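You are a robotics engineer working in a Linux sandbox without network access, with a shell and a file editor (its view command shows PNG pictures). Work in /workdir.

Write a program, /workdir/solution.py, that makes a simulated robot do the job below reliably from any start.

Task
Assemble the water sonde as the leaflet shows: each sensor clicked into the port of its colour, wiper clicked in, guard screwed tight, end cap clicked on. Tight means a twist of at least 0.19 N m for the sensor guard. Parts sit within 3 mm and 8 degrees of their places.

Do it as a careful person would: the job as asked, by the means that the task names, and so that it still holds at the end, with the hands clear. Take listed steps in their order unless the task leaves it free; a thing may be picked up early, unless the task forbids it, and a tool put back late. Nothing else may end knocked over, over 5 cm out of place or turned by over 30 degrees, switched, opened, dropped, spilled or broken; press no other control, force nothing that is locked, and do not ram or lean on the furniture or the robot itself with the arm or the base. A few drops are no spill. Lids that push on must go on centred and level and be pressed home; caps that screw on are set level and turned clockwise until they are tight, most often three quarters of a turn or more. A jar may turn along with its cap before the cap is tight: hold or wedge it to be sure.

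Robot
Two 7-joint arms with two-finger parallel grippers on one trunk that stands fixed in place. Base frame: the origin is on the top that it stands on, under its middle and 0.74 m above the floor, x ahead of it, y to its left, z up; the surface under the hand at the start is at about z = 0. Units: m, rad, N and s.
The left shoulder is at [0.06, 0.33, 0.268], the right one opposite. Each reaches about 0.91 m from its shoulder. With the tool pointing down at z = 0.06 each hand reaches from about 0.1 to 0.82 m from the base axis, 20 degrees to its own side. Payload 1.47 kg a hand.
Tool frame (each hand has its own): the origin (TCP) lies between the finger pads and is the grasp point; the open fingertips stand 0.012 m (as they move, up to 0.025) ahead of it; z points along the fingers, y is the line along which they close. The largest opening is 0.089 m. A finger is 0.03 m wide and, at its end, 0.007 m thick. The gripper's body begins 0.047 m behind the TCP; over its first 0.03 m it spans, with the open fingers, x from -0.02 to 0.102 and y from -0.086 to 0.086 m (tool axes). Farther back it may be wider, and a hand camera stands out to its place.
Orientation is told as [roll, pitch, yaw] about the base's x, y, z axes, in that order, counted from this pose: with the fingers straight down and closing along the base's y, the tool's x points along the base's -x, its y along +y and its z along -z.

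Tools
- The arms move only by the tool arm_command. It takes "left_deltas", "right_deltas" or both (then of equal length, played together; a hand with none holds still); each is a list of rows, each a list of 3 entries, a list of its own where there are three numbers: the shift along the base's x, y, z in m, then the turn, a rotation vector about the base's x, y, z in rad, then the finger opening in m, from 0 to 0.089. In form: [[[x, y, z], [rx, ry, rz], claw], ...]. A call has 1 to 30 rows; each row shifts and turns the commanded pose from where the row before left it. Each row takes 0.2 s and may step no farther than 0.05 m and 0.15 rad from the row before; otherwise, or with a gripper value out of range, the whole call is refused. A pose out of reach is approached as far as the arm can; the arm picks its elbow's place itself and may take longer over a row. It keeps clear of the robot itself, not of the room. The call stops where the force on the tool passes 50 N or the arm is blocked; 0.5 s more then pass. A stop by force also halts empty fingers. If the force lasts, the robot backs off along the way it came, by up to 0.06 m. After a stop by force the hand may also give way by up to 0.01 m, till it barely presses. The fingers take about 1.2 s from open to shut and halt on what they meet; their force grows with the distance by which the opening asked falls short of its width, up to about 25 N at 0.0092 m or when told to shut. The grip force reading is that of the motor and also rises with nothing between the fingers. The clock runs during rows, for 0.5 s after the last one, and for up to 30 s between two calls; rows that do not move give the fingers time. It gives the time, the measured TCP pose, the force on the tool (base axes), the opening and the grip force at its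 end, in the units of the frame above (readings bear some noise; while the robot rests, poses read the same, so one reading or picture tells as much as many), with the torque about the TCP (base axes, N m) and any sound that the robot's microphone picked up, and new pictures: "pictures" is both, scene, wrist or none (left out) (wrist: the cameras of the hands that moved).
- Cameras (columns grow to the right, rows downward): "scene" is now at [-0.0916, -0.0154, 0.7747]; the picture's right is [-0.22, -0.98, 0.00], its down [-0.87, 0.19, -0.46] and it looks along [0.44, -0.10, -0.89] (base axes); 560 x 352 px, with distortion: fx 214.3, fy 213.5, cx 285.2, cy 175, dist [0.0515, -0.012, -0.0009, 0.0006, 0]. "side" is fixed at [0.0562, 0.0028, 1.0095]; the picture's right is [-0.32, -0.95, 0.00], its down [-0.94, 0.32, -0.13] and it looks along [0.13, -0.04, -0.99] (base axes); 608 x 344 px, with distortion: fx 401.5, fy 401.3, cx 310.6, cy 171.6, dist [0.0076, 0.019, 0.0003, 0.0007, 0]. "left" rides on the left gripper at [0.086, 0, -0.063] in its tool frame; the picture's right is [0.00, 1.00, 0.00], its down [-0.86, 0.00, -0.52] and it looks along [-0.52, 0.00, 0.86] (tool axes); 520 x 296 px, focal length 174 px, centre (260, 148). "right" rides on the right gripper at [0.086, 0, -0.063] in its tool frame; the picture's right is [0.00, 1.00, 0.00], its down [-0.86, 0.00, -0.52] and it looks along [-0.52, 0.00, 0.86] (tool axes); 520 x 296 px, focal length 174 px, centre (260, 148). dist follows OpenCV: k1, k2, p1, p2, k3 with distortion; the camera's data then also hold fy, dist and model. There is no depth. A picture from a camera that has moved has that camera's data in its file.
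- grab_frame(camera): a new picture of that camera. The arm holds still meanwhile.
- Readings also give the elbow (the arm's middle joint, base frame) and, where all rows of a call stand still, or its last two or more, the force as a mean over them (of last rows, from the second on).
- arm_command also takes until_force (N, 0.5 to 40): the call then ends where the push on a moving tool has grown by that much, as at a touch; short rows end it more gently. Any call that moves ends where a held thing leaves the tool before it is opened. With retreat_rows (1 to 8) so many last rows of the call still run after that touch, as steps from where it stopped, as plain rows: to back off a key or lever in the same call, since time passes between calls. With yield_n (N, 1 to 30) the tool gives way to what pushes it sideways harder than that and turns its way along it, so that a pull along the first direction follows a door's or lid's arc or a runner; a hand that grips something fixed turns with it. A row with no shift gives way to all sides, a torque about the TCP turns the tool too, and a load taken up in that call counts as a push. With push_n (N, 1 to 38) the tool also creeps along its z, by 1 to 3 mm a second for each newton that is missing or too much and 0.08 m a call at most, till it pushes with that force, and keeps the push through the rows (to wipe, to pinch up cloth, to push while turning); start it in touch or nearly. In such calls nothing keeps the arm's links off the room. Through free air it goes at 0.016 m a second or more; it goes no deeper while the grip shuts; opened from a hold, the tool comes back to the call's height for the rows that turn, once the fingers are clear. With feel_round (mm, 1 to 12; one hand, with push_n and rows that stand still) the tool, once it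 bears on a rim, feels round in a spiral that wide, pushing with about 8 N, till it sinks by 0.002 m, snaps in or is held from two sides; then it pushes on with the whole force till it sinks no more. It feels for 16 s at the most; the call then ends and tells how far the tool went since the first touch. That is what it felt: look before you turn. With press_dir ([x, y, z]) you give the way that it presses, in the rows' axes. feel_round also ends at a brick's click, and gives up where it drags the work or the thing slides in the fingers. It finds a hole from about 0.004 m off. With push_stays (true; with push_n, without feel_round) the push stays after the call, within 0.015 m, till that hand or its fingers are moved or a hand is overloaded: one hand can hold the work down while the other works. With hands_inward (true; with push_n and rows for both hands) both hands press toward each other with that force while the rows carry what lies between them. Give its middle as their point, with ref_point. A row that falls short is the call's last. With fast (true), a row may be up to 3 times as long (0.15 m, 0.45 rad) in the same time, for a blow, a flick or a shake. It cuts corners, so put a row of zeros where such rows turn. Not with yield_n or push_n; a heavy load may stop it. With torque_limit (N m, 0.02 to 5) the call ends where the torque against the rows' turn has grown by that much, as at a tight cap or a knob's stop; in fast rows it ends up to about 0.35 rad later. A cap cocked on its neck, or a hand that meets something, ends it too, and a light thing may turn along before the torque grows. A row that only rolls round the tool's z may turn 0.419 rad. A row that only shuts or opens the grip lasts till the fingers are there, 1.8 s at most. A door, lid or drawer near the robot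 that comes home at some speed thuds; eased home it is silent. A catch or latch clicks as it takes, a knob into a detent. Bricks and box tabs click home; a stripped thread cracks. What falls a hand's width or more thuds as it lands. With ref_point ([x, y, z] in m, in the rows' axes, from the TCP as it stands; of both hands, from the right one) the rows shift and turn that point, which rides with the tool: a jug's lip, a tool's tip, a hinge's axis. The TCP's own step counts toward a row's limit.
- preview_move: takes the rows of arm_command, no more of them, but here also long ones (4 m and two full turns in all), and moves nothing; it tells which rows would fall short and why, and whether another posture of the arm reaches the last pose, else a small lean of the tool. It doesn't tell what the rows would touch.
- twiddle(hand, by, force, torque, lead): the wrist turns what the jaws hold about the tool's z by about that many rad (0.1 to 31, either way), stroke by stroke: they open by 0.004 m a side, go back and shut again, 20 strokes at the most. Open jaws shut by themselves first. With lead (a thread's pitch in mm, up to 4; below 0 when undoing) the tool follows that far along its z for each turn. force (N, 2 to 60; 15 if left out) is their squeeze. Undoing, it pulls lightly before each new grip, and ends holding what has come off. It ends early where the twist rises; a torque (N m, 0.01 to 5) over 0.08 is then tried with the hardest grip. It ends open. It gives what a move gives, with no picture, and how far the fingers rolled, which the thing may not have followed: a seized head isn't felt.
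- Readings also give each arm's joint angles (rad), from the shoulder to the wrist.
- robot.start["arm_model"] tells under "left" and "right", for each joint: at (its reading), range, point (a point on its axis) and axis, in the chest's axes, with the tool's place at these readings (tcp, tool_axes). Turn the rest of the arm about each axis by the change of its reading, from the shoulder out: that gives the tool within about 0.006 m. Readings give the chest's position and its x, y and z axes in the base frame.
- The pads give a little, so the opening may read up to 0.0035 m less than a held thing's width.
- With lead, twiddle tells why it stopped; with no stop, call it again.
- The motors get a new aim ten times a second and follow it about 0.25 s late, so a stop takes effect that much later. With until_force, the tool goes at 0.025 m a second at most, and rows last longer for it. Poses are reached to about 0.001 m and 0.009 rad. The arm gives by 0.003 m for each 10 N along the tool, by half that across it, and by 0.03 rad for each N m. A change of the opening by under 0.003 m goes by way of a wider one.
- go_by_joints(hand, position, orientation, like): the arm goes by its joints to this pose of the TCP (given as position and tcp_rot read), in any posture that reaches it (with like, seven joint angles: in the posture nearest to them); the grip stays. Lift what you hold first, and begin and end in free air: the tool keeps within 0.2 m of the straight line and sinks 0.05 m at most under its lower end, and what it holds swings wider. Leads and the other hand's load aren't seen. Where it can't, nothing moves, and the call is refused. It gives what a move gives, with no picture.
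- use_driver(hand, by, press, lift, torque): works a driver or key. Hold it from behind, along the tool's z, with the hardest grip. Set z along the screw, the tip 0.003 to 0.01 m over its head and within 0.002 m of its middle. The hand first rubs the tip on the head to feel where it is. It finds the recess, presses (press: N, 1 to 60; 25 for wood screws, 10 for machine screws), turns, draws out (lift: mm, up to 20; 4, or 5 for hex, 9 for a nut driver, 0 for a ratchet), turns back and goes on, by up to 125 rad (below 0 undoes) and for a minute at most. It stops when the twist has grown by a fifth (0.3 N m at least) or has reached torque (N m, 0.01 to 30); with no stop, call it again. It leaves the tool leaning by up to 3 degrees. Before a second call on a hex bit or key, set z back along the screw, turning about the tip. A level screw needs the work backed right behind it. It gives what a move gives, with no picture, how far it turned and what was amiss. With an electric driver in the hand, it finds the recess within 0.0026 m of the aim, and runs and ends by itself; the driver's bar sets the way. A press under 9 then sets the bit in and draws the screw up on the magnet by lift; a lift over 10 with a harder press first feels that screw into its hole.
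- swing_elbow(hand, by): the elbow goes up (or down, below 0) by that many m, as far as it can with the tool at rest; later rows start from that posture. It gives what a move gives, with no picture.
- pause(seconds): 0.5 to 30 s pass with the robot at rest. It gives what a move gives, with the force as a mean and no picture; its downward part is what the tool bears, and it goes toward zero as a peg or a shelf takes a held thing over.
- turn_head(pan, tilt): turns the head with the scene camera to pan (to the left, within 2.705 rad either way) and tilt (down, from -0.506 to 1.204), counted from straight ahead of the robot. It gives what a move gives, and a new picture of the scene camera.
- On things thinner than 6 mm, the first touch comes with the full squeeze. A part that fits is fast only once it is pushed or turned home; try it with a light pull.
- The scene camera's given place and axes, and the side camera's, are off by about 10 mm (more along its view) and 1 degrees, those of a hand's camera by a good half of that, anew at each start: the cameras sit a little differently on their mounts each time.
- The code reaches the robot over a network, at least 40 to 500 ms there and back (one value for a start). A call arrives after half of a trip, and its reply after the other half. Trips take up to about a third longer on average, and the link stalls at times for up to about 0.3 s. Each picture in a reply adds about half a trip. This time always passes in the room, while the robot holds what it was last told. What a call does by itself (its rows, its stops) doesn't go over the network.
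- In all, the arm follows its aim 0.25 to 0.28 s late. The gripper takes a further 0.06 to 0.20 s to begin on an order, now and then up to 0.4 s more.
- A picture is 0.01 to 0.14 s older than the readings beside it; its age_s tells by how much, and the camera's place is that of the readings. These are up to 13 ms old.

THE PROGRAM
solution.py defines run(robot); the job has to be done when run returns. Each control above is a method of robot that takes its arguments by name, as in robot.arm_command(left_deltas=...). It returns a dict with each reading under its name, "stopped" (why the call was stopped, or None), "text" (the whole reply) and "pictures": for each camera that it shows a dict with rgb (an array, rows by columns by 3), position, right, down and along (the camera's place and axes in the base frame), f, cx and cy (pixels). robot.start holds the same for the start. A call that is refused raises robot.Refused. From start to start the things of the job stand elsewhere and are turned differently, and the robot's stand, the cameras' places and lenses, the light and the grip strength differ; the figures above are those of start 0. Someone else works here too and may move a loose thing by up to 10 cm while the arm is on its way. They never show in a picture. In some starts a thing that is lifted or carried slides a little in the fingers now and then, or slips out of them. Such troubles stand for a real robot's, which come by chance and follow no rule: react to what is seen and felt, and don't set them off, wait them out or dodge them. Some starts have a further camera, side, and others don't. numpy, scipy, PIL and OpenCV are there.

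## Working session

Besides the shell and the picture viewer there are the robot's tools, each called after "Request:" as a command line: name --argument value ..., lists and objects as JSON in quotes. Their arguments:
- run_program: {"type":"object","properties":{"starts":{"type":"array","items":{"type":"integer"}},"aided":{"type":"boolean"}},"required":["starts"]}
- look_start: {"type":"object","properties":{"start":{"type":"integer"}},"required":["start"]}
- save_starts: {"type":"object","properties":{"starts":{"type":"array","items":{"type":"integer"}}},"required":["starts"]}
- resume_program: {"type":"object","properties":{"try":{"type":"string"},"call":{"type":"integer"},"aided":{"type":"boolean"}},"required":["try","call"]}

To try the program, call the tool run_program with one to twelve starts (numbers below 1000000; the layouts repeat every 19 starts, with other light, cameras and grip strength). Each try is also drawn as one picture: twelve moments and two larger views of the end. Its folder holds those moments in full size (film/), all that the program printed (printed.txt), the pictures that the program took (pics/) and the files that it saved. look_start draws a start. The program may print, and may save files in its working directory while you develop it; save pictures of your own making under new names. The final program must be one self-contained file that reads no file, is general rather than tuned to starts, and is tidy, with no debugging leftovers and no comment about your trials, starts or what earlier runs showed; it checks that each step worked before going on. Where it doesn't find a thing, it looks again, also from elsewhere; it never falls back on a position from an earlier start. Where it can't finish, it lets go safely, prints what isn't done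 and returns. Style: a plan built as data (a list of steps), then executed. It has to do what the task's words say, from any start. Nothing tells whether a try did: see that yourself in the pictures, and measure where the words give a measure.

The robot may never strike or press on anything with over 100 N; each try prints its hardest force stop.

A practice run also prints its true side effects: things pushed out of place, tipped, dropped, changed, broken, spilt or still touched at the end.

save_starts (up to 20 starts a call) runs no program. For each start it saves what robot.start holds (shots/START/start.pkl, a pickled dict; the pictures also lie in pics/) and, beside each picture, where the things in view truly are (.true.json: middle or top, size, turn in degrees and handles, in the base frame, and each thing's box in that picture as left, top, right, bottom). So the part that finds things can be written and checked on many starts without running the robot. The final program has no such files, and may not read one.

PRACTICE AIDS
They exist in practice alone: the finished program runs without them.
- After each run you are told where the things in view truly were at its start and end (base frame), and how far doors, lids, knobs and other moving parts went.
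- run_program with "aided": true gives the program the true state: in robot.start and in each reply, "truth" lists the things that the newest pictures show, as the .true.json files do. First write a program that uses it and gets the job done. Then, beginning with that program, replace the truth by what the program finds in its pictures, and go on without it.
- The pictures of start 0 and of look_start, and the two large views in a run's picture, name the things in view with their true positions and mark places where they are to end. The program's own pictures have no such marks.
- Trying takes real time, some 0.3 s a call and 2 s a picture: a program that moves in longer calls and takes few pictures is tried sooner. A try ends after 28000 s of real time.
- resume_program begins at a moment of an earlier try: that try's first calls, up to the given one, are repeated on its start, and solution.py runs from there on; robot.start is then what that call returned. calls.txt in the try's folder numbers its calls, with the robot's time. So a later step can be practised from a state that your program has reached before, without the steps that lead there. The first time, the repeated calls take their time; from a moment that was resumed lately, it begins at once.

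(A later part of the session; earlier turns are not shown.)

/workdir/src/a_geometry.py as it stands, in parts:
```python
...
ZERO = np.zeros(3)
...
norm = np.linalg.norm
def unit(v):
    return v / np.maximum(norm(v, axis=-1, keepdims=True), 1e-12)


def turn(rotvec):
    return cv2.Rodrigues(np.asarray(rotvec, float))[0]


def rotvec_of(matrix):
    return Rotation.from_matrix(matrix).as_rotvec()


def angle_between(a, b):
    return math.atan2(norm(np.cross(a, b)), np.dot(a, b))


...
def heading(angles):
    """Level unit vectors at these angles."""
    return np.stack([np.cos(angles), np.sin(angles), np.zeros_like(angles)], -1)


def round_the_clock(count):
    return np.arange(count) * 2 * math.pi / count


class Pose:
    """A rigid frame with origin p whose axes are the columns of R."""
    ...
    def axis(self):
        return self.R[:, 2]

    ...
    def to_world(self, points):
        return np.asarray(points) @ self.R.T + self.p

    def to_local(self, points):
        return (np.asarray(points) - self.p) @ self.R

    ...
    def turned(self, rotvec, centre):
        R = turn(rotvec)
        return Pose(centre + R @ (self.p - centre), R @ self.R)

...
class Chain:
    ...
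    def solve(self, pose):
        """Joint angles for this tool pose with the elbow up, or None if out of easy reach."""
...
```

View /workdir/view/a.png

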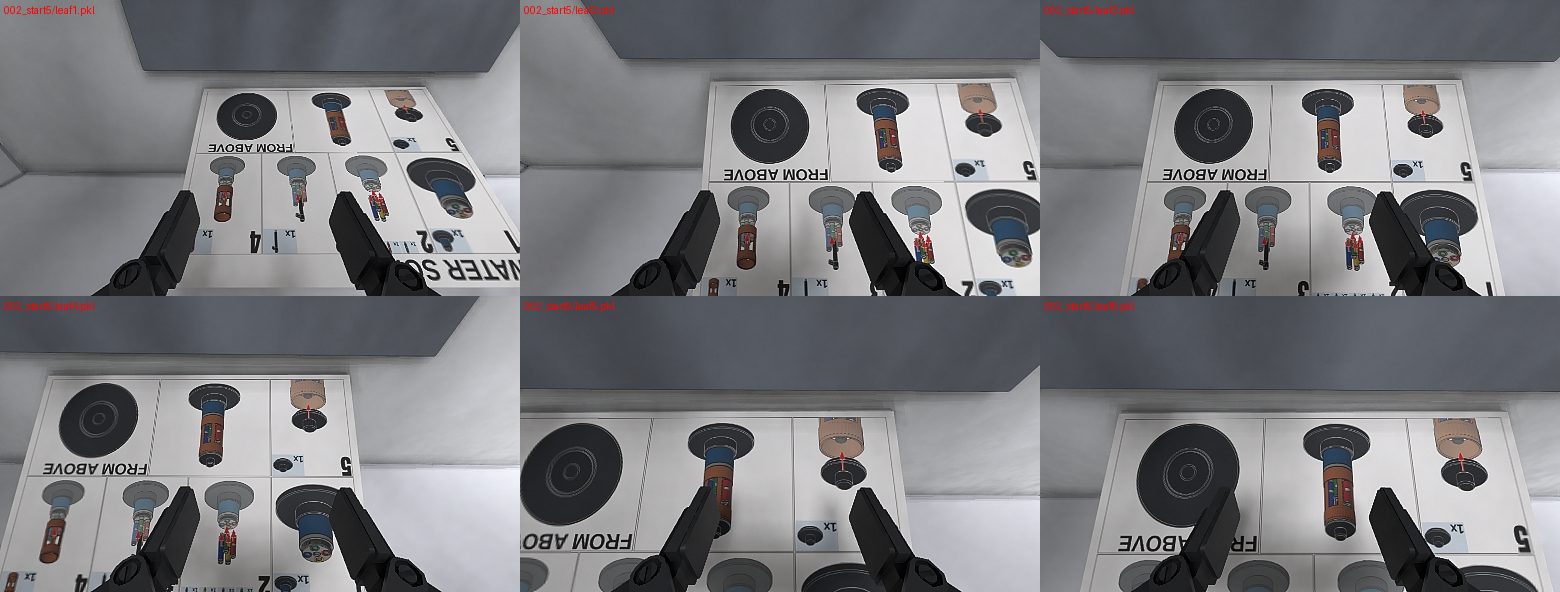

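View /workdir/view/b.png

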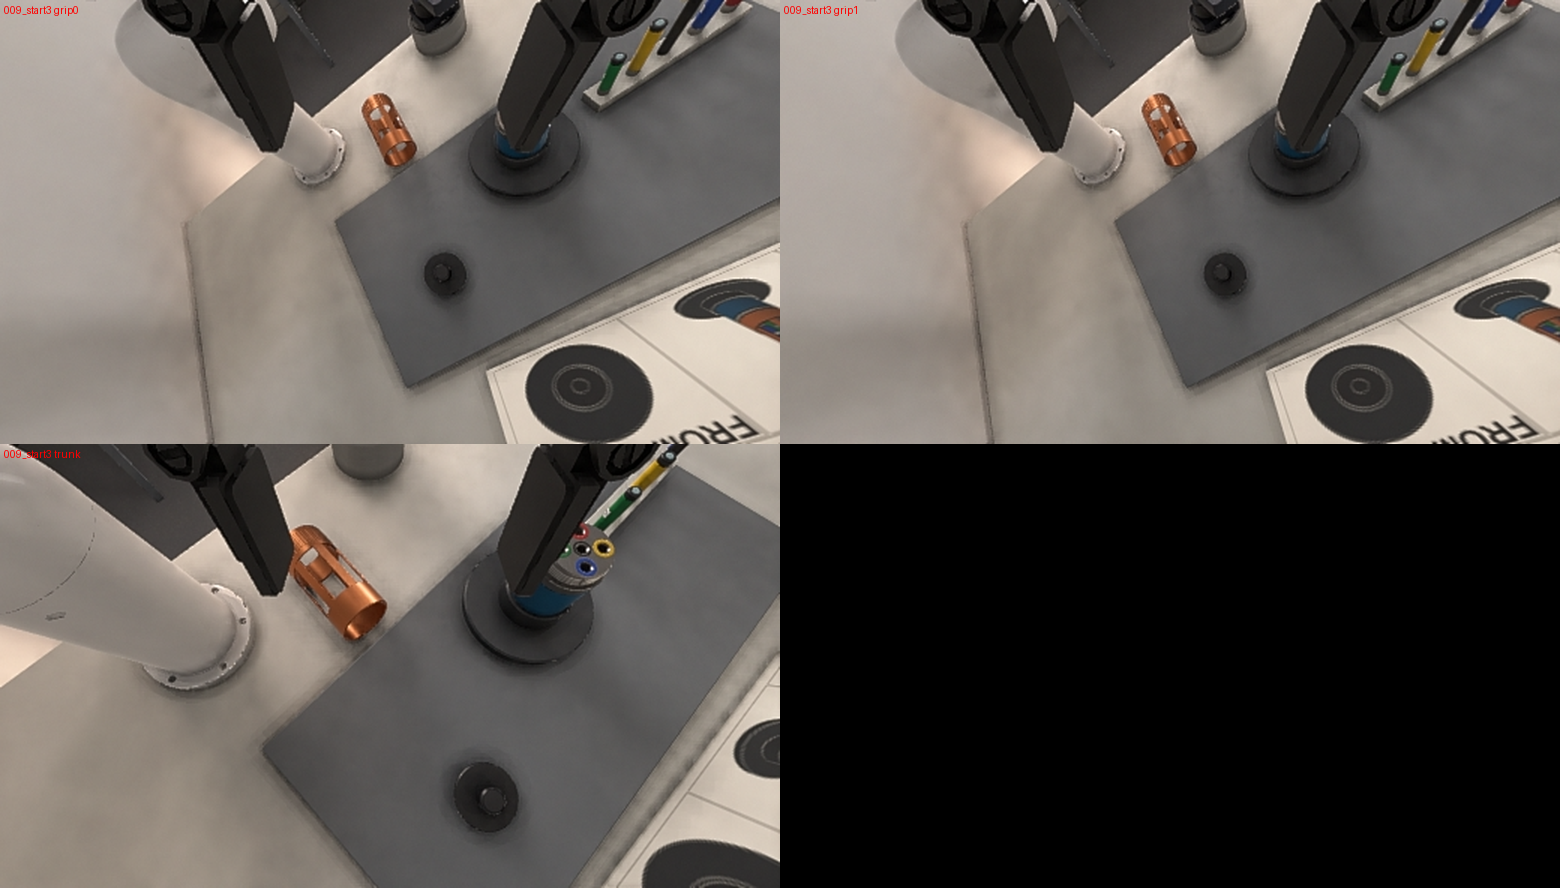

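```bash
cd /workdir && cat > dev/colours.py <<'E'
import pickle,numpy as np,glob,cv2,colorsys
exec(open('src/a_geometry.py').read())
# hue statistics of saturated pixels after grey-world balance
import matplotlib
E
python -c "import matplotlib; print(matplotlib.__version__)"; python - <<'E'
import pickle,numpy as np,glob,cv2
from PIL import Image
rows=[]
for f in sorted(glob.glob('/workdir/runs/0[01][09]_*/shots.pkl')):
    S,_=pickle.load(open(f,'rb'))
    tiles=[]
    for n in ('cal_left1','rack0'):
        rgb=S[n]['rgb'].astype(np.float32)+6
        ch=rgb/rgb.mean(2,keepdims=True); wb=np.median(ch.reshape(-1,3),0); rgb/=wb
        a=(rgb[...,0]-0.5*(rgb[...,1]+rgb[...,2]))/rgb.max(2); b=0.866*(rgb[...,1]-rgb[...,2])/rgb.max(2)
        H,_,_=np.histogram2d(-b.ravel(),a.ravel(),170,[[-1,1],[-1,1]])
        tiles.append(np.clip(np.log1p(H)*120,0,255))
    rows.append(np.vstack(tiles))
Image.fromarray(np.hstack(rows).astype(np.uint8)).save('/workdir/view/a.png')
E
```

```text
Traceback (most recent call last):
  File "<string>", line 1, in <module>
    import matplotlib; print(matplotlib.__version__)
    ^^^^^^^^^^^^^^^^^
ModuleNotFoundError: No module named 'matplotlib'
```

View /workdir/view/a.png

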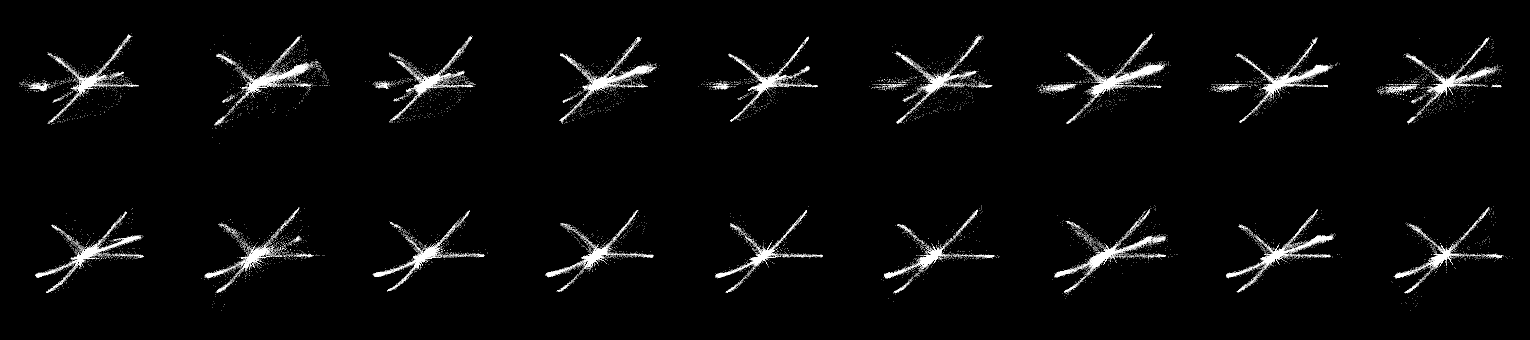

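```bash
cd /workdir && rm dev/colours.py && cat > dev/v1.py <<'E'
exec(open('/workdir/src/a_geometry.py').read())
HUES = {"green": 138, "red": 0, "yellow": 50, "blue": 226, "copper": 21}
PORT_COLOURS = ("green", "red", "yellow", "blue")
FACE_HEIGHT = 0.108
PORT_CIRCLE = 0.0168
RING = (0.0049, 0.0078)

class Camera:
    def __init__(self): self.error = Pose()

class Picture:
    def __init__(self, data, camera):
        self.camera = camera
        self.stated = Pose(data["position"], Rotation.from_matrix(np.column_stack([data["right"], data["down"], data["along"]])).as_matrix())
        self.focus = data["f"]
        self.centre = np.array([data["cx"], data["cy"]]) - 0.5
        rgb = data["rgb"].astype(np.float32) + 6
        self.rgb = rgb / np.median((rgb / rgb.mean(2, keepdims=True))[::4, ::4], (0, 1))
        self.maps = {}

    @property
    def pose(self):
        return self.stated @ self.camera.error

    def project(self, points):
        local = self.pose.to_local(points)
        return self.centre + self.focus * local[..., :2] / np.maximum(local[..., 2:], 1e-3)

    def evidence(self, colour):
        if colour not in self.maps:
            red, green, blue = cv2.split(self.rgb)
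            tint = (red - (green + blue) / 2 + 0.866j * (green - blue)) / (self.rgb.max(2) + 12)
            tint = tint * np.exp(-1j * math.radians(HUES[colour]))
            stray = np.maximum(abs(tint.imag) - 0.03, 0)
            self.maps[colour] = np.clip((tint.real - 3.5 * stray) / 0.4, 0, 1).astype(np.float32)
        return self.maps[colour]

def sample(image, pixels):
    pixels = np.clip(pixels, -9, 9999).astype(np.float32)
    return cv2.remap(image, pixels[..., 0], pixels[..., 1], cv2.INTER_LINEAR)

def level_grid(centre, reach, step):
    xs, ys = (np.arange(-round(r / step), round(r / step) + 1) * step for r in np.broadcast_to(reach, 2))
    return centre + xs[:, None, None] * X + ys[None, :, None] * Y

def band(inner, outer, reach, step):
    radius = norm(level_grid(ZERO, reach, step), axis=-1)
    return np.clip(np.minimum(radius - inner, outer - radius) / step + 0.5, 0, 1).astype(np.float32)

def peak(values):
    return np.unravel_index(values.argmax(), values.shape)

def see_ports(picture, near, reach):
    """Where the coloured port rings appear on the level plane through near; None if not all do."""
    def responses(grid, step, colour):
        ring = band(*RING, 0.011, step); around = band(-1, 0.0105, 0.011, step) - ring
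        return cv2.filter2D(sample(picture.evidence(colour), picture.project(grid)), -1, ring / ring.sum() - around / around.sum())
    step = 0.001
    grid = level_grid(near, reach, step)
    circle = (band(PORT_CIRCLE - 0.002, PORT_CIRCLE + 0.002, 0.02, step) > 0.5).astype(np.uint8)
    maps = [responses(grid, step, colour) for colour in PORT_COLOURS]
    score = ndimage.gaussian_filter(np.min([cv2.dilate(m, circle) for m in maps], 0), 1.0)
    see_ports.score = score.max()
    if score.max() < 0.04:
        return None
    on_circle = abs(norm(grid - grid[peak(score)], axis=-1) - PORT_CIRCLE) < 0.005
    rings = []
    for colour, response in zip(PORT_COLOURS, maps):
        fine = level_grid(grid[peak(response * on_circle)], 0.0125, 0.0001)
        rings.append(fine[peak(responses(fine, 0.0001, colour))])
    return np.array(rings)

def calibrate(camera, sightings, ports, prior=0.002):
    """sightings: (picture, pixels)"""
    def residuals(v):
        camera.error = Pose(v[:3], turn(v[3:6]))
        rings = np.column_stack([v[6:14].reshape(4, 2), np.full(4, v[14])])
        misses = [(picture.project(rings) - pixels).ravel() / 0.3 for picture, pixels in sightings]
        return np.concatenate(misses + [v[:3] / 0.01, v[3:6] / 0.02, [(v[14] - FACE_HEIGHT) / prior]])
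    fit = least_squares(residuals, np.r_[np.zeros(6), ports[:, :2].ravel(), ports[0, 2]], loss="soft_l1", x_scale=0.001)
    r = residuals(fit.x); v = fit.x
    return np.column_stack([v[6:14].reshape(4, 2), np.full(4, v[14])]), r[:-7] * 0.3
E
cat > dev/t2.py <<'E'
exec(open('/workdir/dev/v1.py').read())
import pickle,glob,time
np.set_printoptions(precision=2,suppress=True,linewidth=200)
for f in sorted(glob.glob('/workdir/runs/0[01][09]_*/shots.pkl')):
    S,_=pickle.load(open(f,'rb'))
    body=np.array([*S['scene']['truth']['sonde body']['centre'][:2],0.108])
    for side in('left','right'):
        cam=Camera(); t=time.time()
        p=Picture(S['survey_'+side],cam); r=see_ports(p,np.array([0.28,0,0.108]),(0.15,0.3)); s0=see_ports.score
        e0=None if r is None else (r.mean(0)-body)[:2]*1e3
        sg=[];sc=[]
        for n in S:
            if n.startswith('cal_'+side):
                p=Picture(S[n],cam); r1=see_ports(p,body,0.05); sc.append(see_ports.score)
                if r1 is not None: sg.append((p,p.project(r1))); r=r1
        ports,res=calibrate(cam,sg,r,1)
        c=ports.mean(0)
        print(f.split('/')[-2],side[0],'%.2f'%s0,e0,'min %.2f'%min(sc),len(sg),'rms %.2f max %.2f'%(res.std(),abs(res).max()),(c-body)*1e3,norm(ports-c,axis=1)*1e3,cam.error.p*1e3,rotvec_of(cam.error.R)*57.3,'%.1fs'%(time.time()-t))
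E
python dev/t2.py
```

```text
009_start3 l 0.19 [ 1.48 12.37] min 0.31 7 rms 0.10 max 0.27 [-0.39 -0.13  0.49] [16.52 16.55 16.53 16.53] [  3.82   2.06 -10.88] [-0.06 -0.04  0.02] 0.9s
009_start3 r 0.20 [-6.07  5.05] min 0.44 7 rms 0.15 max 0.38 [-1.04 -0.44  0.61] [16.45 16.48 16.48 16.46] [ 1.79 -3.42 -0.22] [ 0.25  0.35 -0.22] 0.8s
010_start0 l 0.22 [4.43 8.  ] min 0.30 7 rms 0.10 max 0.36 [ 0.01 -0.24  0.59] [16.58 16.53 16.55 16.49] [-0.82 -1.95 -4.4 ] [-0.21  0.4   0.48] 0.8s
010_start0 r 0.14 [-0.75 -2.88] min 0.40 7 rms 0.19 max 0.45 [ 0.49 -0.91  0.4 ] [16.52 16.44 16.53 16.45] [-0.89  1.66  7.37] [ 0.16 -0.63  0.76] 0.9s
010_start10 l 0.12 [-0.2   7.43] min 0.18 7 rms 0.21 max 0.64 [-0.22  0.21  0.9 ] [16.57 16.58 16.55 16.54] [ 4.65  1.91 -9.79] [ 0.45 -0.4   0.22] 0.9s
010_start10 r 0.19 [-0.55  9.45] min 0.25 7 rms 0.30 max 0.81 [-0.85  0.83  0.25] [16.48 16.38 16.53 16.43] [ 3.65  0.87 14.23] [ 0.4  -0.08 -0.17] 0.9s
010_start11 l 0.09 [ 1.4 -4.3] min 0.30 7 rms 0.11 max 0.27 [-0.28 -0.06  0.49] [16.46 16.51 16.49 16.46] [-2.28  4.99  1.78] [ 0.28 -0.05 -0.11] 0.8s
010_start11 r 0.15 [-3.17  7.63] min 0.29 7 rms 0.18 max 0.64 [-0.69 -0.55  0.56] [16.44 16.36 16.5  16.43] [ 4.64 -2.3  10.85] [-0.25 -0.25 -0.04] 0.8s
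010_start26 l 0.09 [-3.43 -9.85] min 0.32 7 rms 0.10 max 0.26 [-0.16 -0.61  0.25] [16.53 16.52 16.56 16.51] [-9.67  1.08 -3.84] [ 0.37  0.05 -0.55] 0.9s
010_start26 r 0.11 [  5.78 -12.5 ] min 0.34 7 rms 0.17 max 0.46 [-0.4  -1.37  0.11] [16.55 16.48 16.53 16.47] [-6.71  4.61  2.31] [-0.25 -0.55  0.53] 1.2s
010_start33 l 0.17 [ -2.87 -11.13] min 0.31 7 rms 0.20 max 0.54 [ 0.72 -0.07 -0.07] [16.61 16.58 16.6  16.56] [ 2.97 -3.94 11.54] [-0.08 -0.15 -0.17] 1.0s
010_start33 r 0.16 [5.62 4.47] min 0.38 7 rms 0.11 max 0.25 [1.45 0.25 0.11] [16.44 16.46 16.46 16.45] [ 7.55  2.81 -8.62] [-0.39  0.4   0.17] 0.8s
010_start4 l 0.20 [ 0.4  -0.02] min 0.40 7 rms 0.14 max 0.35 [-0.28 -0.46  0.42] [16.52 16.54 16.58 16.49] [-0.74  0.54 -4.57] [ 0.23 -0.12 -0.12] 0.8s
010_start4 r 0.20 [-1.65 -2.22] min 0.42 7 rms 0.11 max 0.28 [-0.04 -1.25  0.25] [16.53 16.53 16.52 16.48] [-0.61 -0.88 -0.6 ] [-0.01 -0.02  0.14] 0.8s
010_start8 l 0.14 [-2.9  -6.23] min 0.31 7 rms 0.12 max 0.28 [ 0.33 -0.21  0.41] [16.49 16.5  16.54 16.5 ] [-4.94 -2.84 -5.97] [-0.19 -0.36 -0.14] 0.9s
010_start8 r 0.07 [ 5.17 -3.9 ] min 0.33 7 rms 0.18 max 0.51 [ 1.05 -0.31  0.8 ] [16.51 16.49 16.52 16.5 ] [-0.28  0.3  -3.43] [-0.04  0.03 -0.78] 0.9s
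010_start9 l 0.20 [-0.75 -0.05] min 0.42 7 rms 0.10 max 0.22 [0.52 0.04 0.41] [16.49 16.5  16.48 16.48] [ 0.78 -2.74  1.57] [-0.34  0.14 -0.19] 1.0s
010_start9 r 0.19 [2.93 4.53] min 0.40 7 rms 0.16 max 0.57 [1.07 0.64 0.73] [16.47 16.44 16.51 16.44] [-7.21  0.51  4.54] [ 0.28  0.82 -0.49] 0.9s
```

```bash
cd /workdir && cat > dev/load.py <<'E'
import pickle,glob,time,os
from PIL import Image, ImageDraw
np.set_printoptions(precision=2,suppress=True,linewidth=200)
FILES=sorted(glob.glob('/workdir/runs/0[01][09]_*/shots.pkl'))
def load(f):
    S,_=pickle.load(open(f,'rb'))
    body=np.array([*S['scene']['truth']['sonde body']['centre'][:2],0.108])
    cams={s:Camera() for s in('left','right')}; P={}
    for n,d in S.items():
        if d['cam']!='scene':
            P[n]=Picture(d,cams[d['cam']]); P[n].raw=d
    cf=f.replace('shots','cal')
    if not os.path.exists(cf):
        out={}
        for side in cams:
            sg=[]
            for n in P:
                if n.startswith('cal_'+side):
                    r=see_ports(P[n],body,0.05); sg.append((P[n],P[n].project(r)))
            ports,_=calibrate(cams[side],sg,r,1)
            out[side]=(cams[side].error.p,cams[side].error.R,ports)
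        pickle.dump(out,open(cf,'wb'))
    out=pickle.load(open(cf,'rb'))
    for s in cams: cams[s].error=Pose(*out[s][:2]); cams[s].ports=out[s][2]
    return P,cams,body
def side_view(p,foot,axis,w,z0,z1,step):
    ray=unit(foot+axis*(z0+z1)/2-p.pose.p); u=unit(np.cross(ray,axis))
    zs=np.arange(z1,z0,-step); us=np.arange(-w,w,step)
    g=foot+zs[:,None,None]*axis+us[None,:,None]*u
    px=p.project(g).astype(np.float32)
    im=cv2.remap(p.rgb,px[...,0],px[...,1],cv2.INTER_CUBIC)
    im=Image.fromarray((255*np.clip(im/255,0,1)**0.7).astype(np.uint8)); d=ImageDraw.Draw(im)
    for z in range(int(z0*200)*5,int(z1*1000),5):
        y=(z1-z/1000)/step; d.line([0,y,12 if z%10==0 else 6,y],fill=(255,0,255))
        if z%10==0:
            d.text((14,y-5),str(z),fill=(255,0,255))
            for x in range(-30,31,5): d.point(((w+x/1000)/step,y),fill=(255,0,255))
    return im
def tile(ims,cols,out):
    w=max(i.width for i in ims);h=max(i.height for i in ims)
    W=Image.new('RGB',(w*cols,h*((len(ims)+cols-1)//cols)))
    for j,im in enumerate(ims): W.paste(im,(w*(j%cols),h*(j//cols)))
    W.save('/workdir/view/'+out)
E
cat > dev/t3.py <<'E'
exec(open('/workdir/dev/v1.py').read()); exec(open('/workdir/dev/load.py').read())
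P,cams,body=load(FILES[-1]); body=cams['left'].ports.mean(0)
ims=[]
for n,dy in(('rack0',.119),('rack0',.157),('cal_left5',.157),('rack0',.233),('rack0',.195),('cal_left5',.195)):
    ims.append(side_view(P[n],np.array([body[0],body[1]+dy,0.015]),Z,0.028,-0.005,0.125,0.00022))
tile(ims,6,'a.png')
ims=[]
P,cams,body=load(FILES[0])
for n in('capnear0','capnear1','capnear2'):
    t=P[n].raw['truth']['end cap']; print(t)
    ims.append(side_view(P[n],np.array([*t['centre'][:2],t['foot_top_z'][0]]),Z,0.04,-0.04,0.06,0.0002))
for n in('guard0','guard1','guard2'):
    if n not in P: continue
    t=P[n].raw['truth']['sensor guard']; print(t)
    ims.append(side_view(P[n],np.array(t['centre'])+0.059*X,-X,0.05,-0.02,0.14,0.0003))
tile(ims,3,'b.png')
E
python dev/t3.py
```

```text
{'name': 'end cap', 'centre': [0.397, -0.228, 0.024], 'size': [0.059, 0.059, 0.028], 'yaw': 113.0, 'tilt': 0, 'foot_top_z': [0.01, 0.039]}
{'name': 'end cap', 'centre': [0.397, -0.228, 0.024], 'size': [0.059, 0.059, 0.028], 'yaw': 113.0, 'tilt': 0, 'foot_top_z': [0.01, 0.039]}
{'name': 'end cap', 'centre': [0.397, -0.228, 0.024], 'size': [0.059, 0.059, 0.028], 'yaw': 113.0, 'tilt': 0, 'foot_top_z': [0.01, 0.039]}
{'name': 'sensor guard', 'centre': [0.137, -0.183, 0.029], 'size': [0.059, 0.059, 0.118], 'yaw': 85.0, 'tilt': 90, 'foot_top_z': [-0.006, 0.064]}
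{'name': 'sensor guard', 'centre': [0.137, -0.183, 0.029], 'size': [0.059, 0.059, 0.118], 'yaw': 85.0, 'tilt': 90, 'foot_top_z': [-0.006, 0.064]}
{'name': 'sensor guard', 'centre': [0.137, -0.183, 0.029], 'size': [0.059, 0.059, 0.118], 'yaw': 85.0, 'tilt': 90, 'foot_top_z': [-0.006, 0.064]}
```

View /workdir/view/a.png

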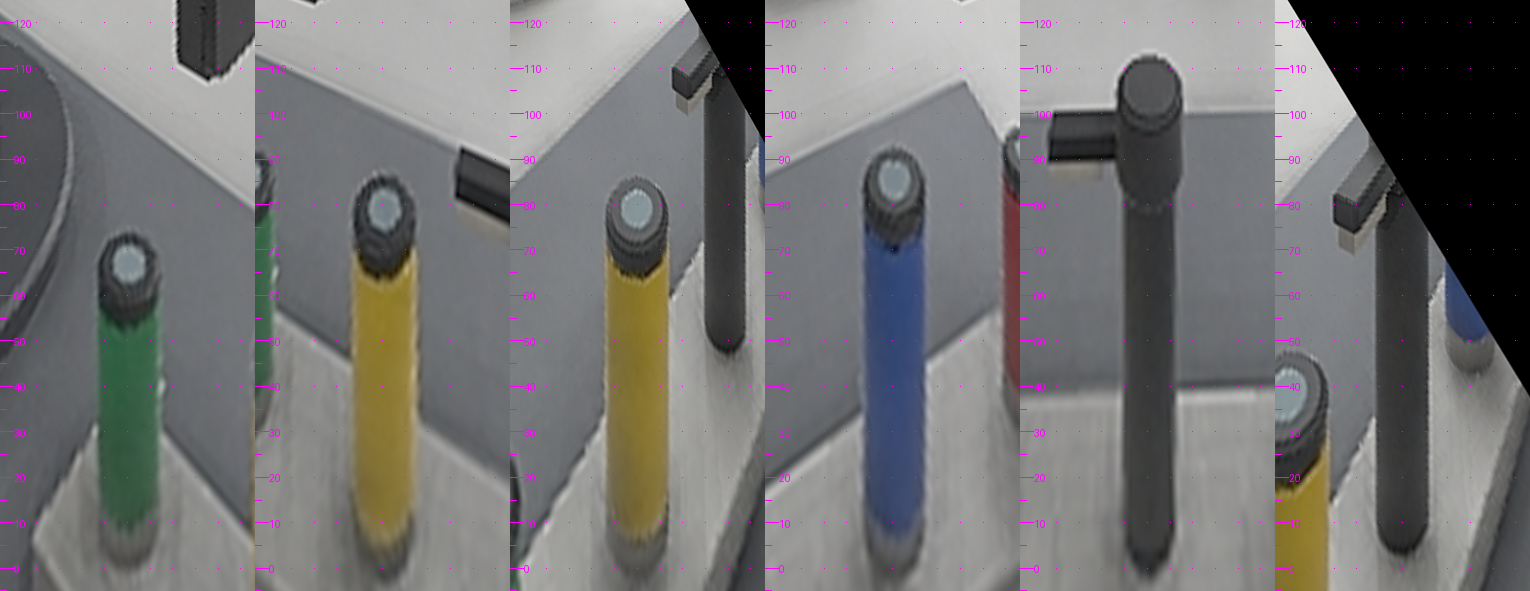

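View /workdir/view/b.png

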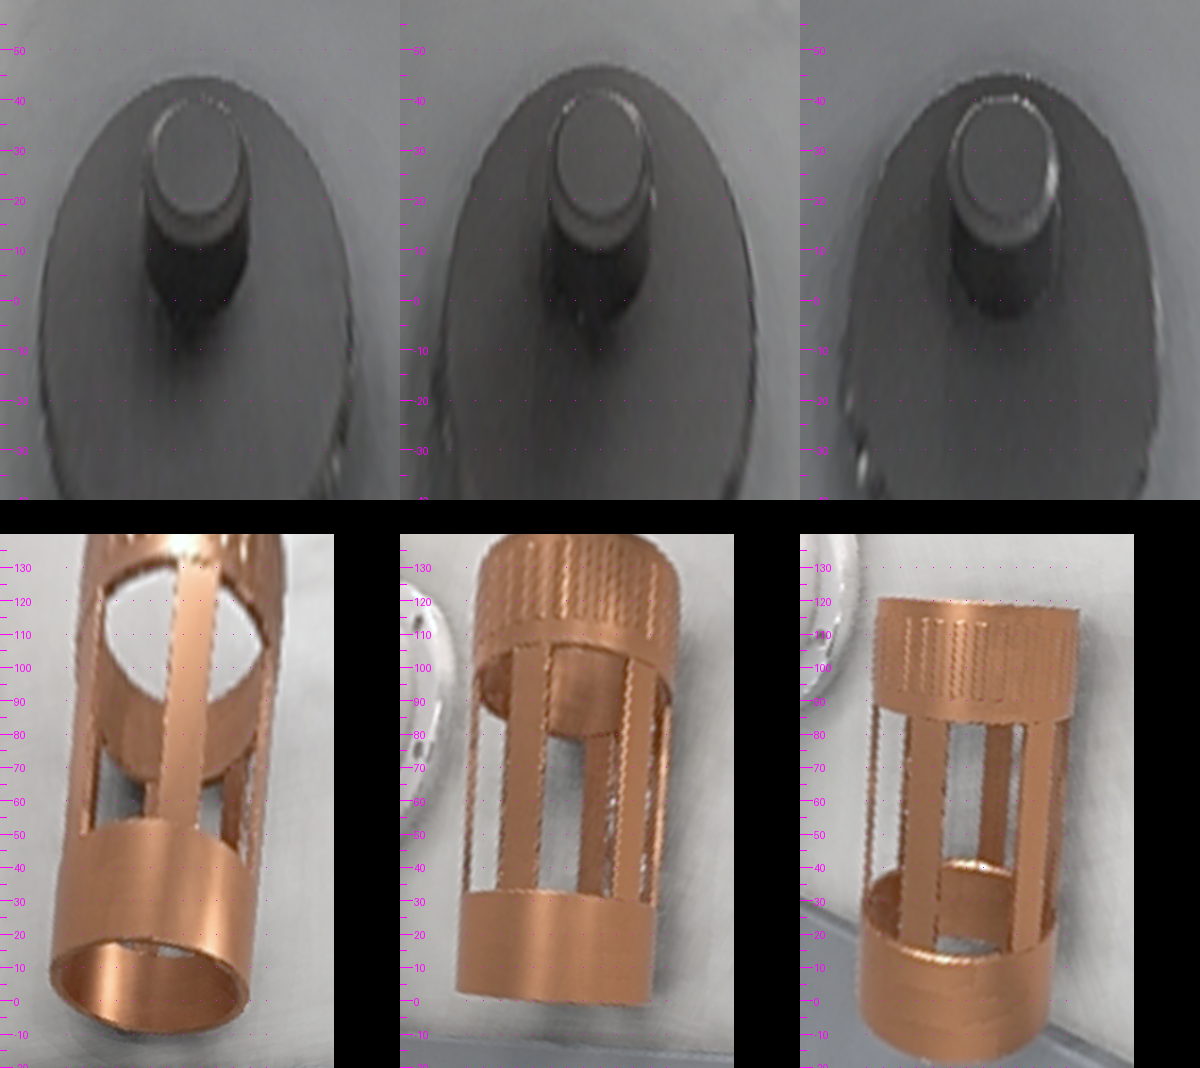

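```bash
cd /workdir
cat > dev/v2.py <<'E'
exec(open('/workdir/dev/v1.py').read())

@dataclass(frozen=True)
class Drum:
    """A cylinder on a part's axis."""
    low: float
    high: float
    radius: float
    colour: str

def sensor(colour, length):
    return [Drum(0, 0.011, 0.0035, "metal"), Drum(0.011, 0.018, 0.0068, "metal"),
            Drum(0.018, length - 0.007, 0.0068, colour), Drum(length - 0.007, length - 0.0005, 0.0068, "black")]
SHAPES = {"green": sensor("green", 0.067), "red": sensor("red", 0.073), "yellow": sensor("yellow", 0.079), "blue": sensor("blue", 0.085),
  "wiper": [Drum(0, 0.011, 0.0035, "metal"), Drum(0.011, 0.088, 0.0055, "black"), Drum(0.088, 0.1055, 0.0073, "black")],
  "guard": [Drum(0, 0.028, 0.029, "copper"), Drum(0.028, 0.088, 0.028, "bars"), Drum(0.088, 0.118, 0.0293, "copper")],
  "cap": [Drum(0, 0.006, 0.0265, "black"), Drum(0.006, 0.012, 0.0295, "black"), Drum(0.012, 0.028, 0.011, "black")]}

def first_hit(drums, eye, rays):
    """For unit rays from the eye: which drum each meets first (-1 for none), and how far off."""
    low, high, radius = np.array([(d.low, d.high, d.radius) for d in drums]).T[:, :, None]
    a = rays[:, 0] ** 2 + rays[:, 1] ** 2 + 1e-12
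    b = rays[:, :2] @ eye[:2]
    square = b * b - a * (eye[:2] @ eye[:2] - radius ** 2)
    root = np.sqrt(np.maximum(square, 0))
    rise = np.where(abs(rays[:, 2]) < 1e-9, 1e-9, rays[:, 2])
    ends = (low - eye[2]) / rise, (high - eye[2]) / rise
    enter = np.maximum((-b - root) / a, np.minimum(*ends))
    leave = np.minimum((-b + root) / a, np.maximum(*ends))
    depth = np.where((square > 0) & (enter < leave) & (enter > 0), enter, np.inf)
    return np.where(np.isfinite(depth.min(0)), depth.argmin(0), -1), depth.min(0)

def outline(drums, eye):
    """Visible colour borders"""
    points, tangents, outward, owner = [], [], [], []
    bearing, distance = math.atan2(eye[1], eye[0]), norm(eye[:2])
    for index, drum in enumerate(drums):
        if drum.colour in ("metal", "bars"):
            continue
        spokes = heading(round_the_clock(max(20, round(drum.radius * 2000))))
        for height, end in ((drum.low, -Z), (drum.high, Z)):
            rim = spokes * drum.radius + height * Z
            points.append(rim); tangents.append(np.cross(Z, spokes)); outward.append(spokes + end)
            owner += [index * 3 + (end[2] > 0)] * len(rim)
        if distance > 1.1 * drum.radius:
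            heights = np.arange(drum.low + 0.002, drum.high - 0.001, 0.0025)[:, None]
            for sign in (-1, 1):
                spoke = heading(bearing + sign * math.acos(drum.radius / distance))
                line = spoke * drum.radius + heights * Z
                points.append(line); tangents.append(0 * line + Z); outward.append(0 * line + spoke)
                owner += [index * 3 + 2] * len(line)
    points, tangents, outward = map(np.vstack, (points, tangents, outward)); owner = np.array(owner)
    normals = unit(np.cross(points - eye, tangents))
    hits = [first_hit(drums, eye, unit(points + sign * 1e-4 * normals - eye))[0] for sign in (-1, 1)]
    flip = hits[0] != owner // 3
    inside, outside = np.where(flip, hits[1], hits[0]), np.where(flip, hits[0], hits[1])
    normals[flip] *= -1
    colours = np.array([d.colour for d in drums] + [""])
    keep = (inside == owner // 3) & (colours[inside] != colours[outside]) & ((outside < 0) | ((colours[inside] != "black") & (colours[outside] != "bars")))
    return points[keep], normals[keep], colours[inside[keep]], owner[keep]

def strength(self, colour):
    key = ("s", colour)
    if key not in self.maps:
        if colour == "black":
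            self.maps[key] = -self.rgb.max(2) * 0.5 - self.rgb.mean(2) * 0.5
        else:
            red, green, blue = cv2.split(self.rgb)
            tint = (red - (green + blue) / 2 + 0.866j * (green - blue)) * np.exp(-1j * math.radians(HUES[colour]))
            self.maps[key] = (tint.real).astype(np.float32)
    return self.maps[key]
Picture.strength = strength

def find_edges(picture, drums, pose, reach):
    points, normals, colours, owner = outline(drums, pose.to_local(picture.pose.p))
    pixels = picture.project(pose.to_world(points))
    across = unit(picture.project(pose.to_world(points + 1e-4 * normals)) - pixels)
    h, w = picture.rgb.shape[:2]
    seen = (pixels > 4).all(1) & (pixels < (w - 5, h - 5)).all(1)
    points, pixels, across, colours, owner = (v[seen] for v in (points, pixels, across, colours, owner))
    if not len(points): return None
    steps = np.arange(-reach - 0.75, reach + 0.76, 0.125)
    lines = pixels[:, None] + steps[:, None] * across[:, None]
    slope = np.zeros((len(points), len(steps) - 12))
    rgb = sample(picture.rgb, lines)
    level = np.minimum(rgb.mean(2)[:, :-12], rgb.mean(2)[:, 12:])
    change = norm(rgb[:, :-12] - rgb[:, 12:], axis=2)
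    for colour in set(colours):
        profile = sample(picture.strength(colour), lines[colours == colour])
        slope[colours == colour] = profile[:, :-12] - profile[:, 12:]
    slope = ndimage.gaussian_filter1d(slope, 3, axis=1)
    steps = steps[6:-6]
    best = (np.sqrt(np.maximum(slope, 0)) * (slope >= ndimage.maximum_filter1d(slope, 5, axis=1)) * np.exp(-0.5 * (steps / reach) ** 2)).argmax(1)
    contrast = slope[np.arange(len(best)), best]
    weight = np.clip(contrast / 10, 0, 1) * (abs(steps[best]) < reach - 0.1)
    return points, pixels + steps[best, None] * across, across, weight, owner

def fit(drums, pose, pictures, reaches=(6, 4, 3, 2, 2)):
    middle = (drums[0].low + drums[-1].high) / 2 * Z
    for reach in reaches:
        found = [(p, e) for p in pictures if (e := find_edges(p, drums, pose, reach))]
        def moved(v):
            return pose @ Pose(v[:3]).turned(np.r_[v[3:] / 0.04, 0], middle + v[:3])
        def misses(v):
            at = moved(v)
            return np.concatenate([((p.project(at.to_world(e[0])) - e[1]) * e[2]).sum(1) for p, e in found])
        weight = np.concatenate([e[3] for p, e in found])
        r0 = misses(np.zeros(5))
        J = np.column_stack([(misses(1e-4 * d) - r0) / 1e-4 for d in np.eye(5)])
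        v = np.zeros(5)
        for scale in (reach, reach / 2, reach / 4, reach / 4):
            r = r0 + J @ v
            w = weight / (1 + (r / scale) ** 2) ** 2
            v = np.linalg.solve((J.T * w) @ J + np.eye(5) / 0.004 ** 2, -(J.T * w) @ r0)
        r = r0 + J @ v
        pose = moved(v)
    fit.detail = (r, weight, np.concatenate([e[4] for p, e in found]), np.concatenate([p.pose.to_local(pose.to_world(e[0]))[:, 2] / p.focus for p, e in found]))
    return pose, np.mean(weight * np.exp(-0.5 * (r / 0.7) ** 2))

def overlay(p, drums, pose, size=300, half=None):
    pts, nrm, col, _ = outline(drums, pose.to_local(p.pose.p))
    px = p.project(pose.to_world(pts)); c = (px.min(0) + px.max(0)) / 2
    half = half or (px.max(0) - px.min(0)).max() / 2 + 8; s = size / (2 * half)
    M = np.array([[s, 0, size / 2 - s * c[0]], [0, s, size / 2 - s * c[1]]])
    im = cv2.warpAffine(p.rgb, M, (size, size), flags=cv2.INTER_CUBIC)
    im = (255 * np.clip(im / 255, 0, 1) ** 0.7).astype(np.uint8)
    for q in (px - c) * s + size / 2: cv2.circle(im, tuple(int(round(a)) for a in q), 1, (255, 0, 255), -1)
    return Image.fromarray(im).rotate(180)
E
cat > dev/t4.py <<'E'
exec(open('/workdir/dev/v2.py').read()); exec(open('/workdir/dev/load.py').read())
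rng=np.random.default_rng(0); ims=[]; acc={}
for f in FILES:
    P,cams,body=load(f); body=cams['left'].ports.mean(0); s=f.split('/')[-2]+' '
    for n,dy in(('green',.119),('yellow',.157),('wiper',.195),('blue',.233),('red',.271)):
        t=np.array([body[0],body[1]+dy,body[2]-0.093]); t0=time.time()
        pose,q=fit(SHAPES[n],Pose(t+rng.normal(0,0.0015,3)),[P[k] for k in('rack0','rack1','rack2') if k in P])
        r,w,o,sc=fit.detail
        for k in set(o): acc.setdefault((n,k//3,k%3),[]).extend((r*sc*1e3)[(o==k)&(w>0.5)])
        e=(pose.to_world(0.06*Z)-t-0.06*Z)*1e3
        s+='| %s %4.1f %4.1f %4.1f t%.1f q%.2f '%(n[0],*e,math.degrees(angle_between(pose.axis,Z)),q)
        if f in FILES[:3]: ims.append(overlay(P['rack1'],SHAPES[n],pose))
    print(s,'%.2f'%(time.time()-t0))
for k in sorted(acc): print(k,len(acc[k]),'%.2f %.2f'%(np.median(acc[k]),np.std(acc[k])))
tile(ims,5,'a.png')
E
python dev/t4.py
```

```text
009_start3 | g -0.4 -0.3  1.5 t0.8 q0.66 | y -0.5 -0.0 -0.1 t0.5 q0.77 | w -0.1  0.0 -1.0 t0.3 q0.87 | b -0.4  0.4  0.0 t0.9 q0.74 | r -0.0  0.3 -0.2 t1.3 q0.77  0.04
010_start0 | g  0.6 -0.1  1.0 t1.2 q0.76 | y  0.3 -0.2  1.0 t0.6 q0.83 | w  0.2 -0.2 -0.4 t0.1 q0.88 | b -0.3 -0.1  0.2 t0.5 q0.80 | r -0.3 -0.1  0.4 t0.7 q0.85  0.03
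010_start10 | g  0.3 -0.2  1.7 t1.3 q0.68 | y -0.2 -0.3 -0.1 t0.9 q0.73 | w -0.0 -0.4 -1.7 t0.1 q0.81 | b -0.9  0.1 -1.6 t1.0 q0.68 | r -0.7  0.3 -1.7 t1.2 q0.75  0.03
010_start11 | g -0.3  0.1  2.0 t0.7 q0.67 | y -0.6 -0.0  1.4 t0.3 q0.77 | w -0.3  0.0 -1.3 t0.2 q0.86 | b -0.3  0.1  0.5 t0.8 q0.74 | r -0.2 -0.0 -0.4 t1.0 q0.77  0.03
010_start26 | g -0.6 -0.4  1.3 t0.7 q0.65 | y -0.8 -0.2  1.2 t0.1 q0.74 | w -0.3 -0.1 -1.6 t0.1 q0.88 | b -0.6  0.2  0.3 t0.5 q0.74 | r -0.2  0.2  1.6 t0.6 q0.74  0.03
010_start33 | g  0.5  0.0  2.2 t0.7 q0.73 | y  0.0 -0.2  1.5 t0.1 q0.80 | w  0.1 -0.3 -0.9 t0.1 q0.88 | b -0.5 -0.2  0.3 t0.1 q0.80 | r -0.7  0.1 -0.5 t0.9 q0.80  0.03
010_start4 | g -0.2  0.3  1.5 t0.4 q0.73 | y  0.1 -0.0  0.7 t1.0 q0.77 | w -0.0  0.2 -1.3 t0.1 q0.86 | b -0.0  0.4  1.5 t0.1 q0.79 | r  0.5  0.1  1.8 t0.9 q0.70  0.03
010_start8 | g  0.1  0.2  2.8 t1.0 q0.66 | y -0.3  0.2  2.4 t0.1 q0.71 | w  0.3 -0.1 -0.3 t0.5 q0.82 | b -0.3  0.2  2.2 t0.4 q0.70 | r -0.4  0.0  1.5 t0.5 q0.69  0.03
010_start9 | g -0.5 -0.2  0.7 t0.5 q0.71 | y -0.5  0.2 -0.3 t0.1 q0.82 | w -0.3  0.3 -1.2 t0.1 q0.88 | b -0.2  0.6  0.3 t0.4 q0.83 | r  0.0  0.3  0.7 t1.0 q0.80  0.03
('blue', np.int64(2), np.int64(0)) 276 0.28 0.58
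('blue', np.int64(2), np.int64(1)) 198 -0.66 0.44
('blue', np.int64(2), np.int64(2)) 1203 0.01 0.51
('blue', np.int64(3), np.int64(0)) 57 0.29 0.42
('blue', np.int64(3), np.int64(1)) 293 0.53 0.48
('blue', np.int64(3), np.int64(2)) 108 0.01 0.27
('green', np.int64(2), np.int64(0)) 288 0.16 0.44
('green', np.int64(2), np.int64(1)) 193 -0.28 0.45
('green', np.int64(2), np.int64(2)) 760 0.01 0.49
('green', np.int64(3), np.int64(0)) 52 0.19 0.61
('green', np.int64(3), np.int64(1)) 206 0.74 0.55
('green', np.int64(3), np.int64(2)) 100 0.13 0.50
('red', np.int64(2), np.int64(0)) 289 0.22 0.62
('red', np.int64(2), np.int64(1)) 184 -0.79 0.57
('red', np.int64(2), np.int64(2)) 958 0.11 0.51
('red', np.int64(3), np.int64(0)) 60 0.25 0.31
('red', np.int64(3), np.int64(1)) 303 0.38 0.52
('red', np.int64(3), np.int64(2)) 108 0.11 0.28
('wiper', np.int64(1), np.int64(0)) 185 0.04 0.32
('wiper', np.int64(1), np.int64(2)) 1481 0.01 0.28
('wiper', np.int64(2), np.int64(0)) 134 0.66 0.48
('wiper', np.int64(2), np.int64(1)) 286 0.08 0.30
('wiper', np.int64(2), np.int64(2)) 289 0.23 0.35
('yellow', np.int64(2), np.int64(0)) 281 0.26 0.39
('yellow', np.int64(2), np.int64(1)) 200 -0.54 0.54
('yellow', np.int64(2), np.int64(2)) 1110 0.00 0.44
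('yellow', np.int64(3), np.int64(0)) 56 0.33 0.43
('yellow', np.int64(3), np.int64(1)) 274 0.48 0.62
('yellow', np.int64(3), np.int64(2)) 93 0.10 0.62
```

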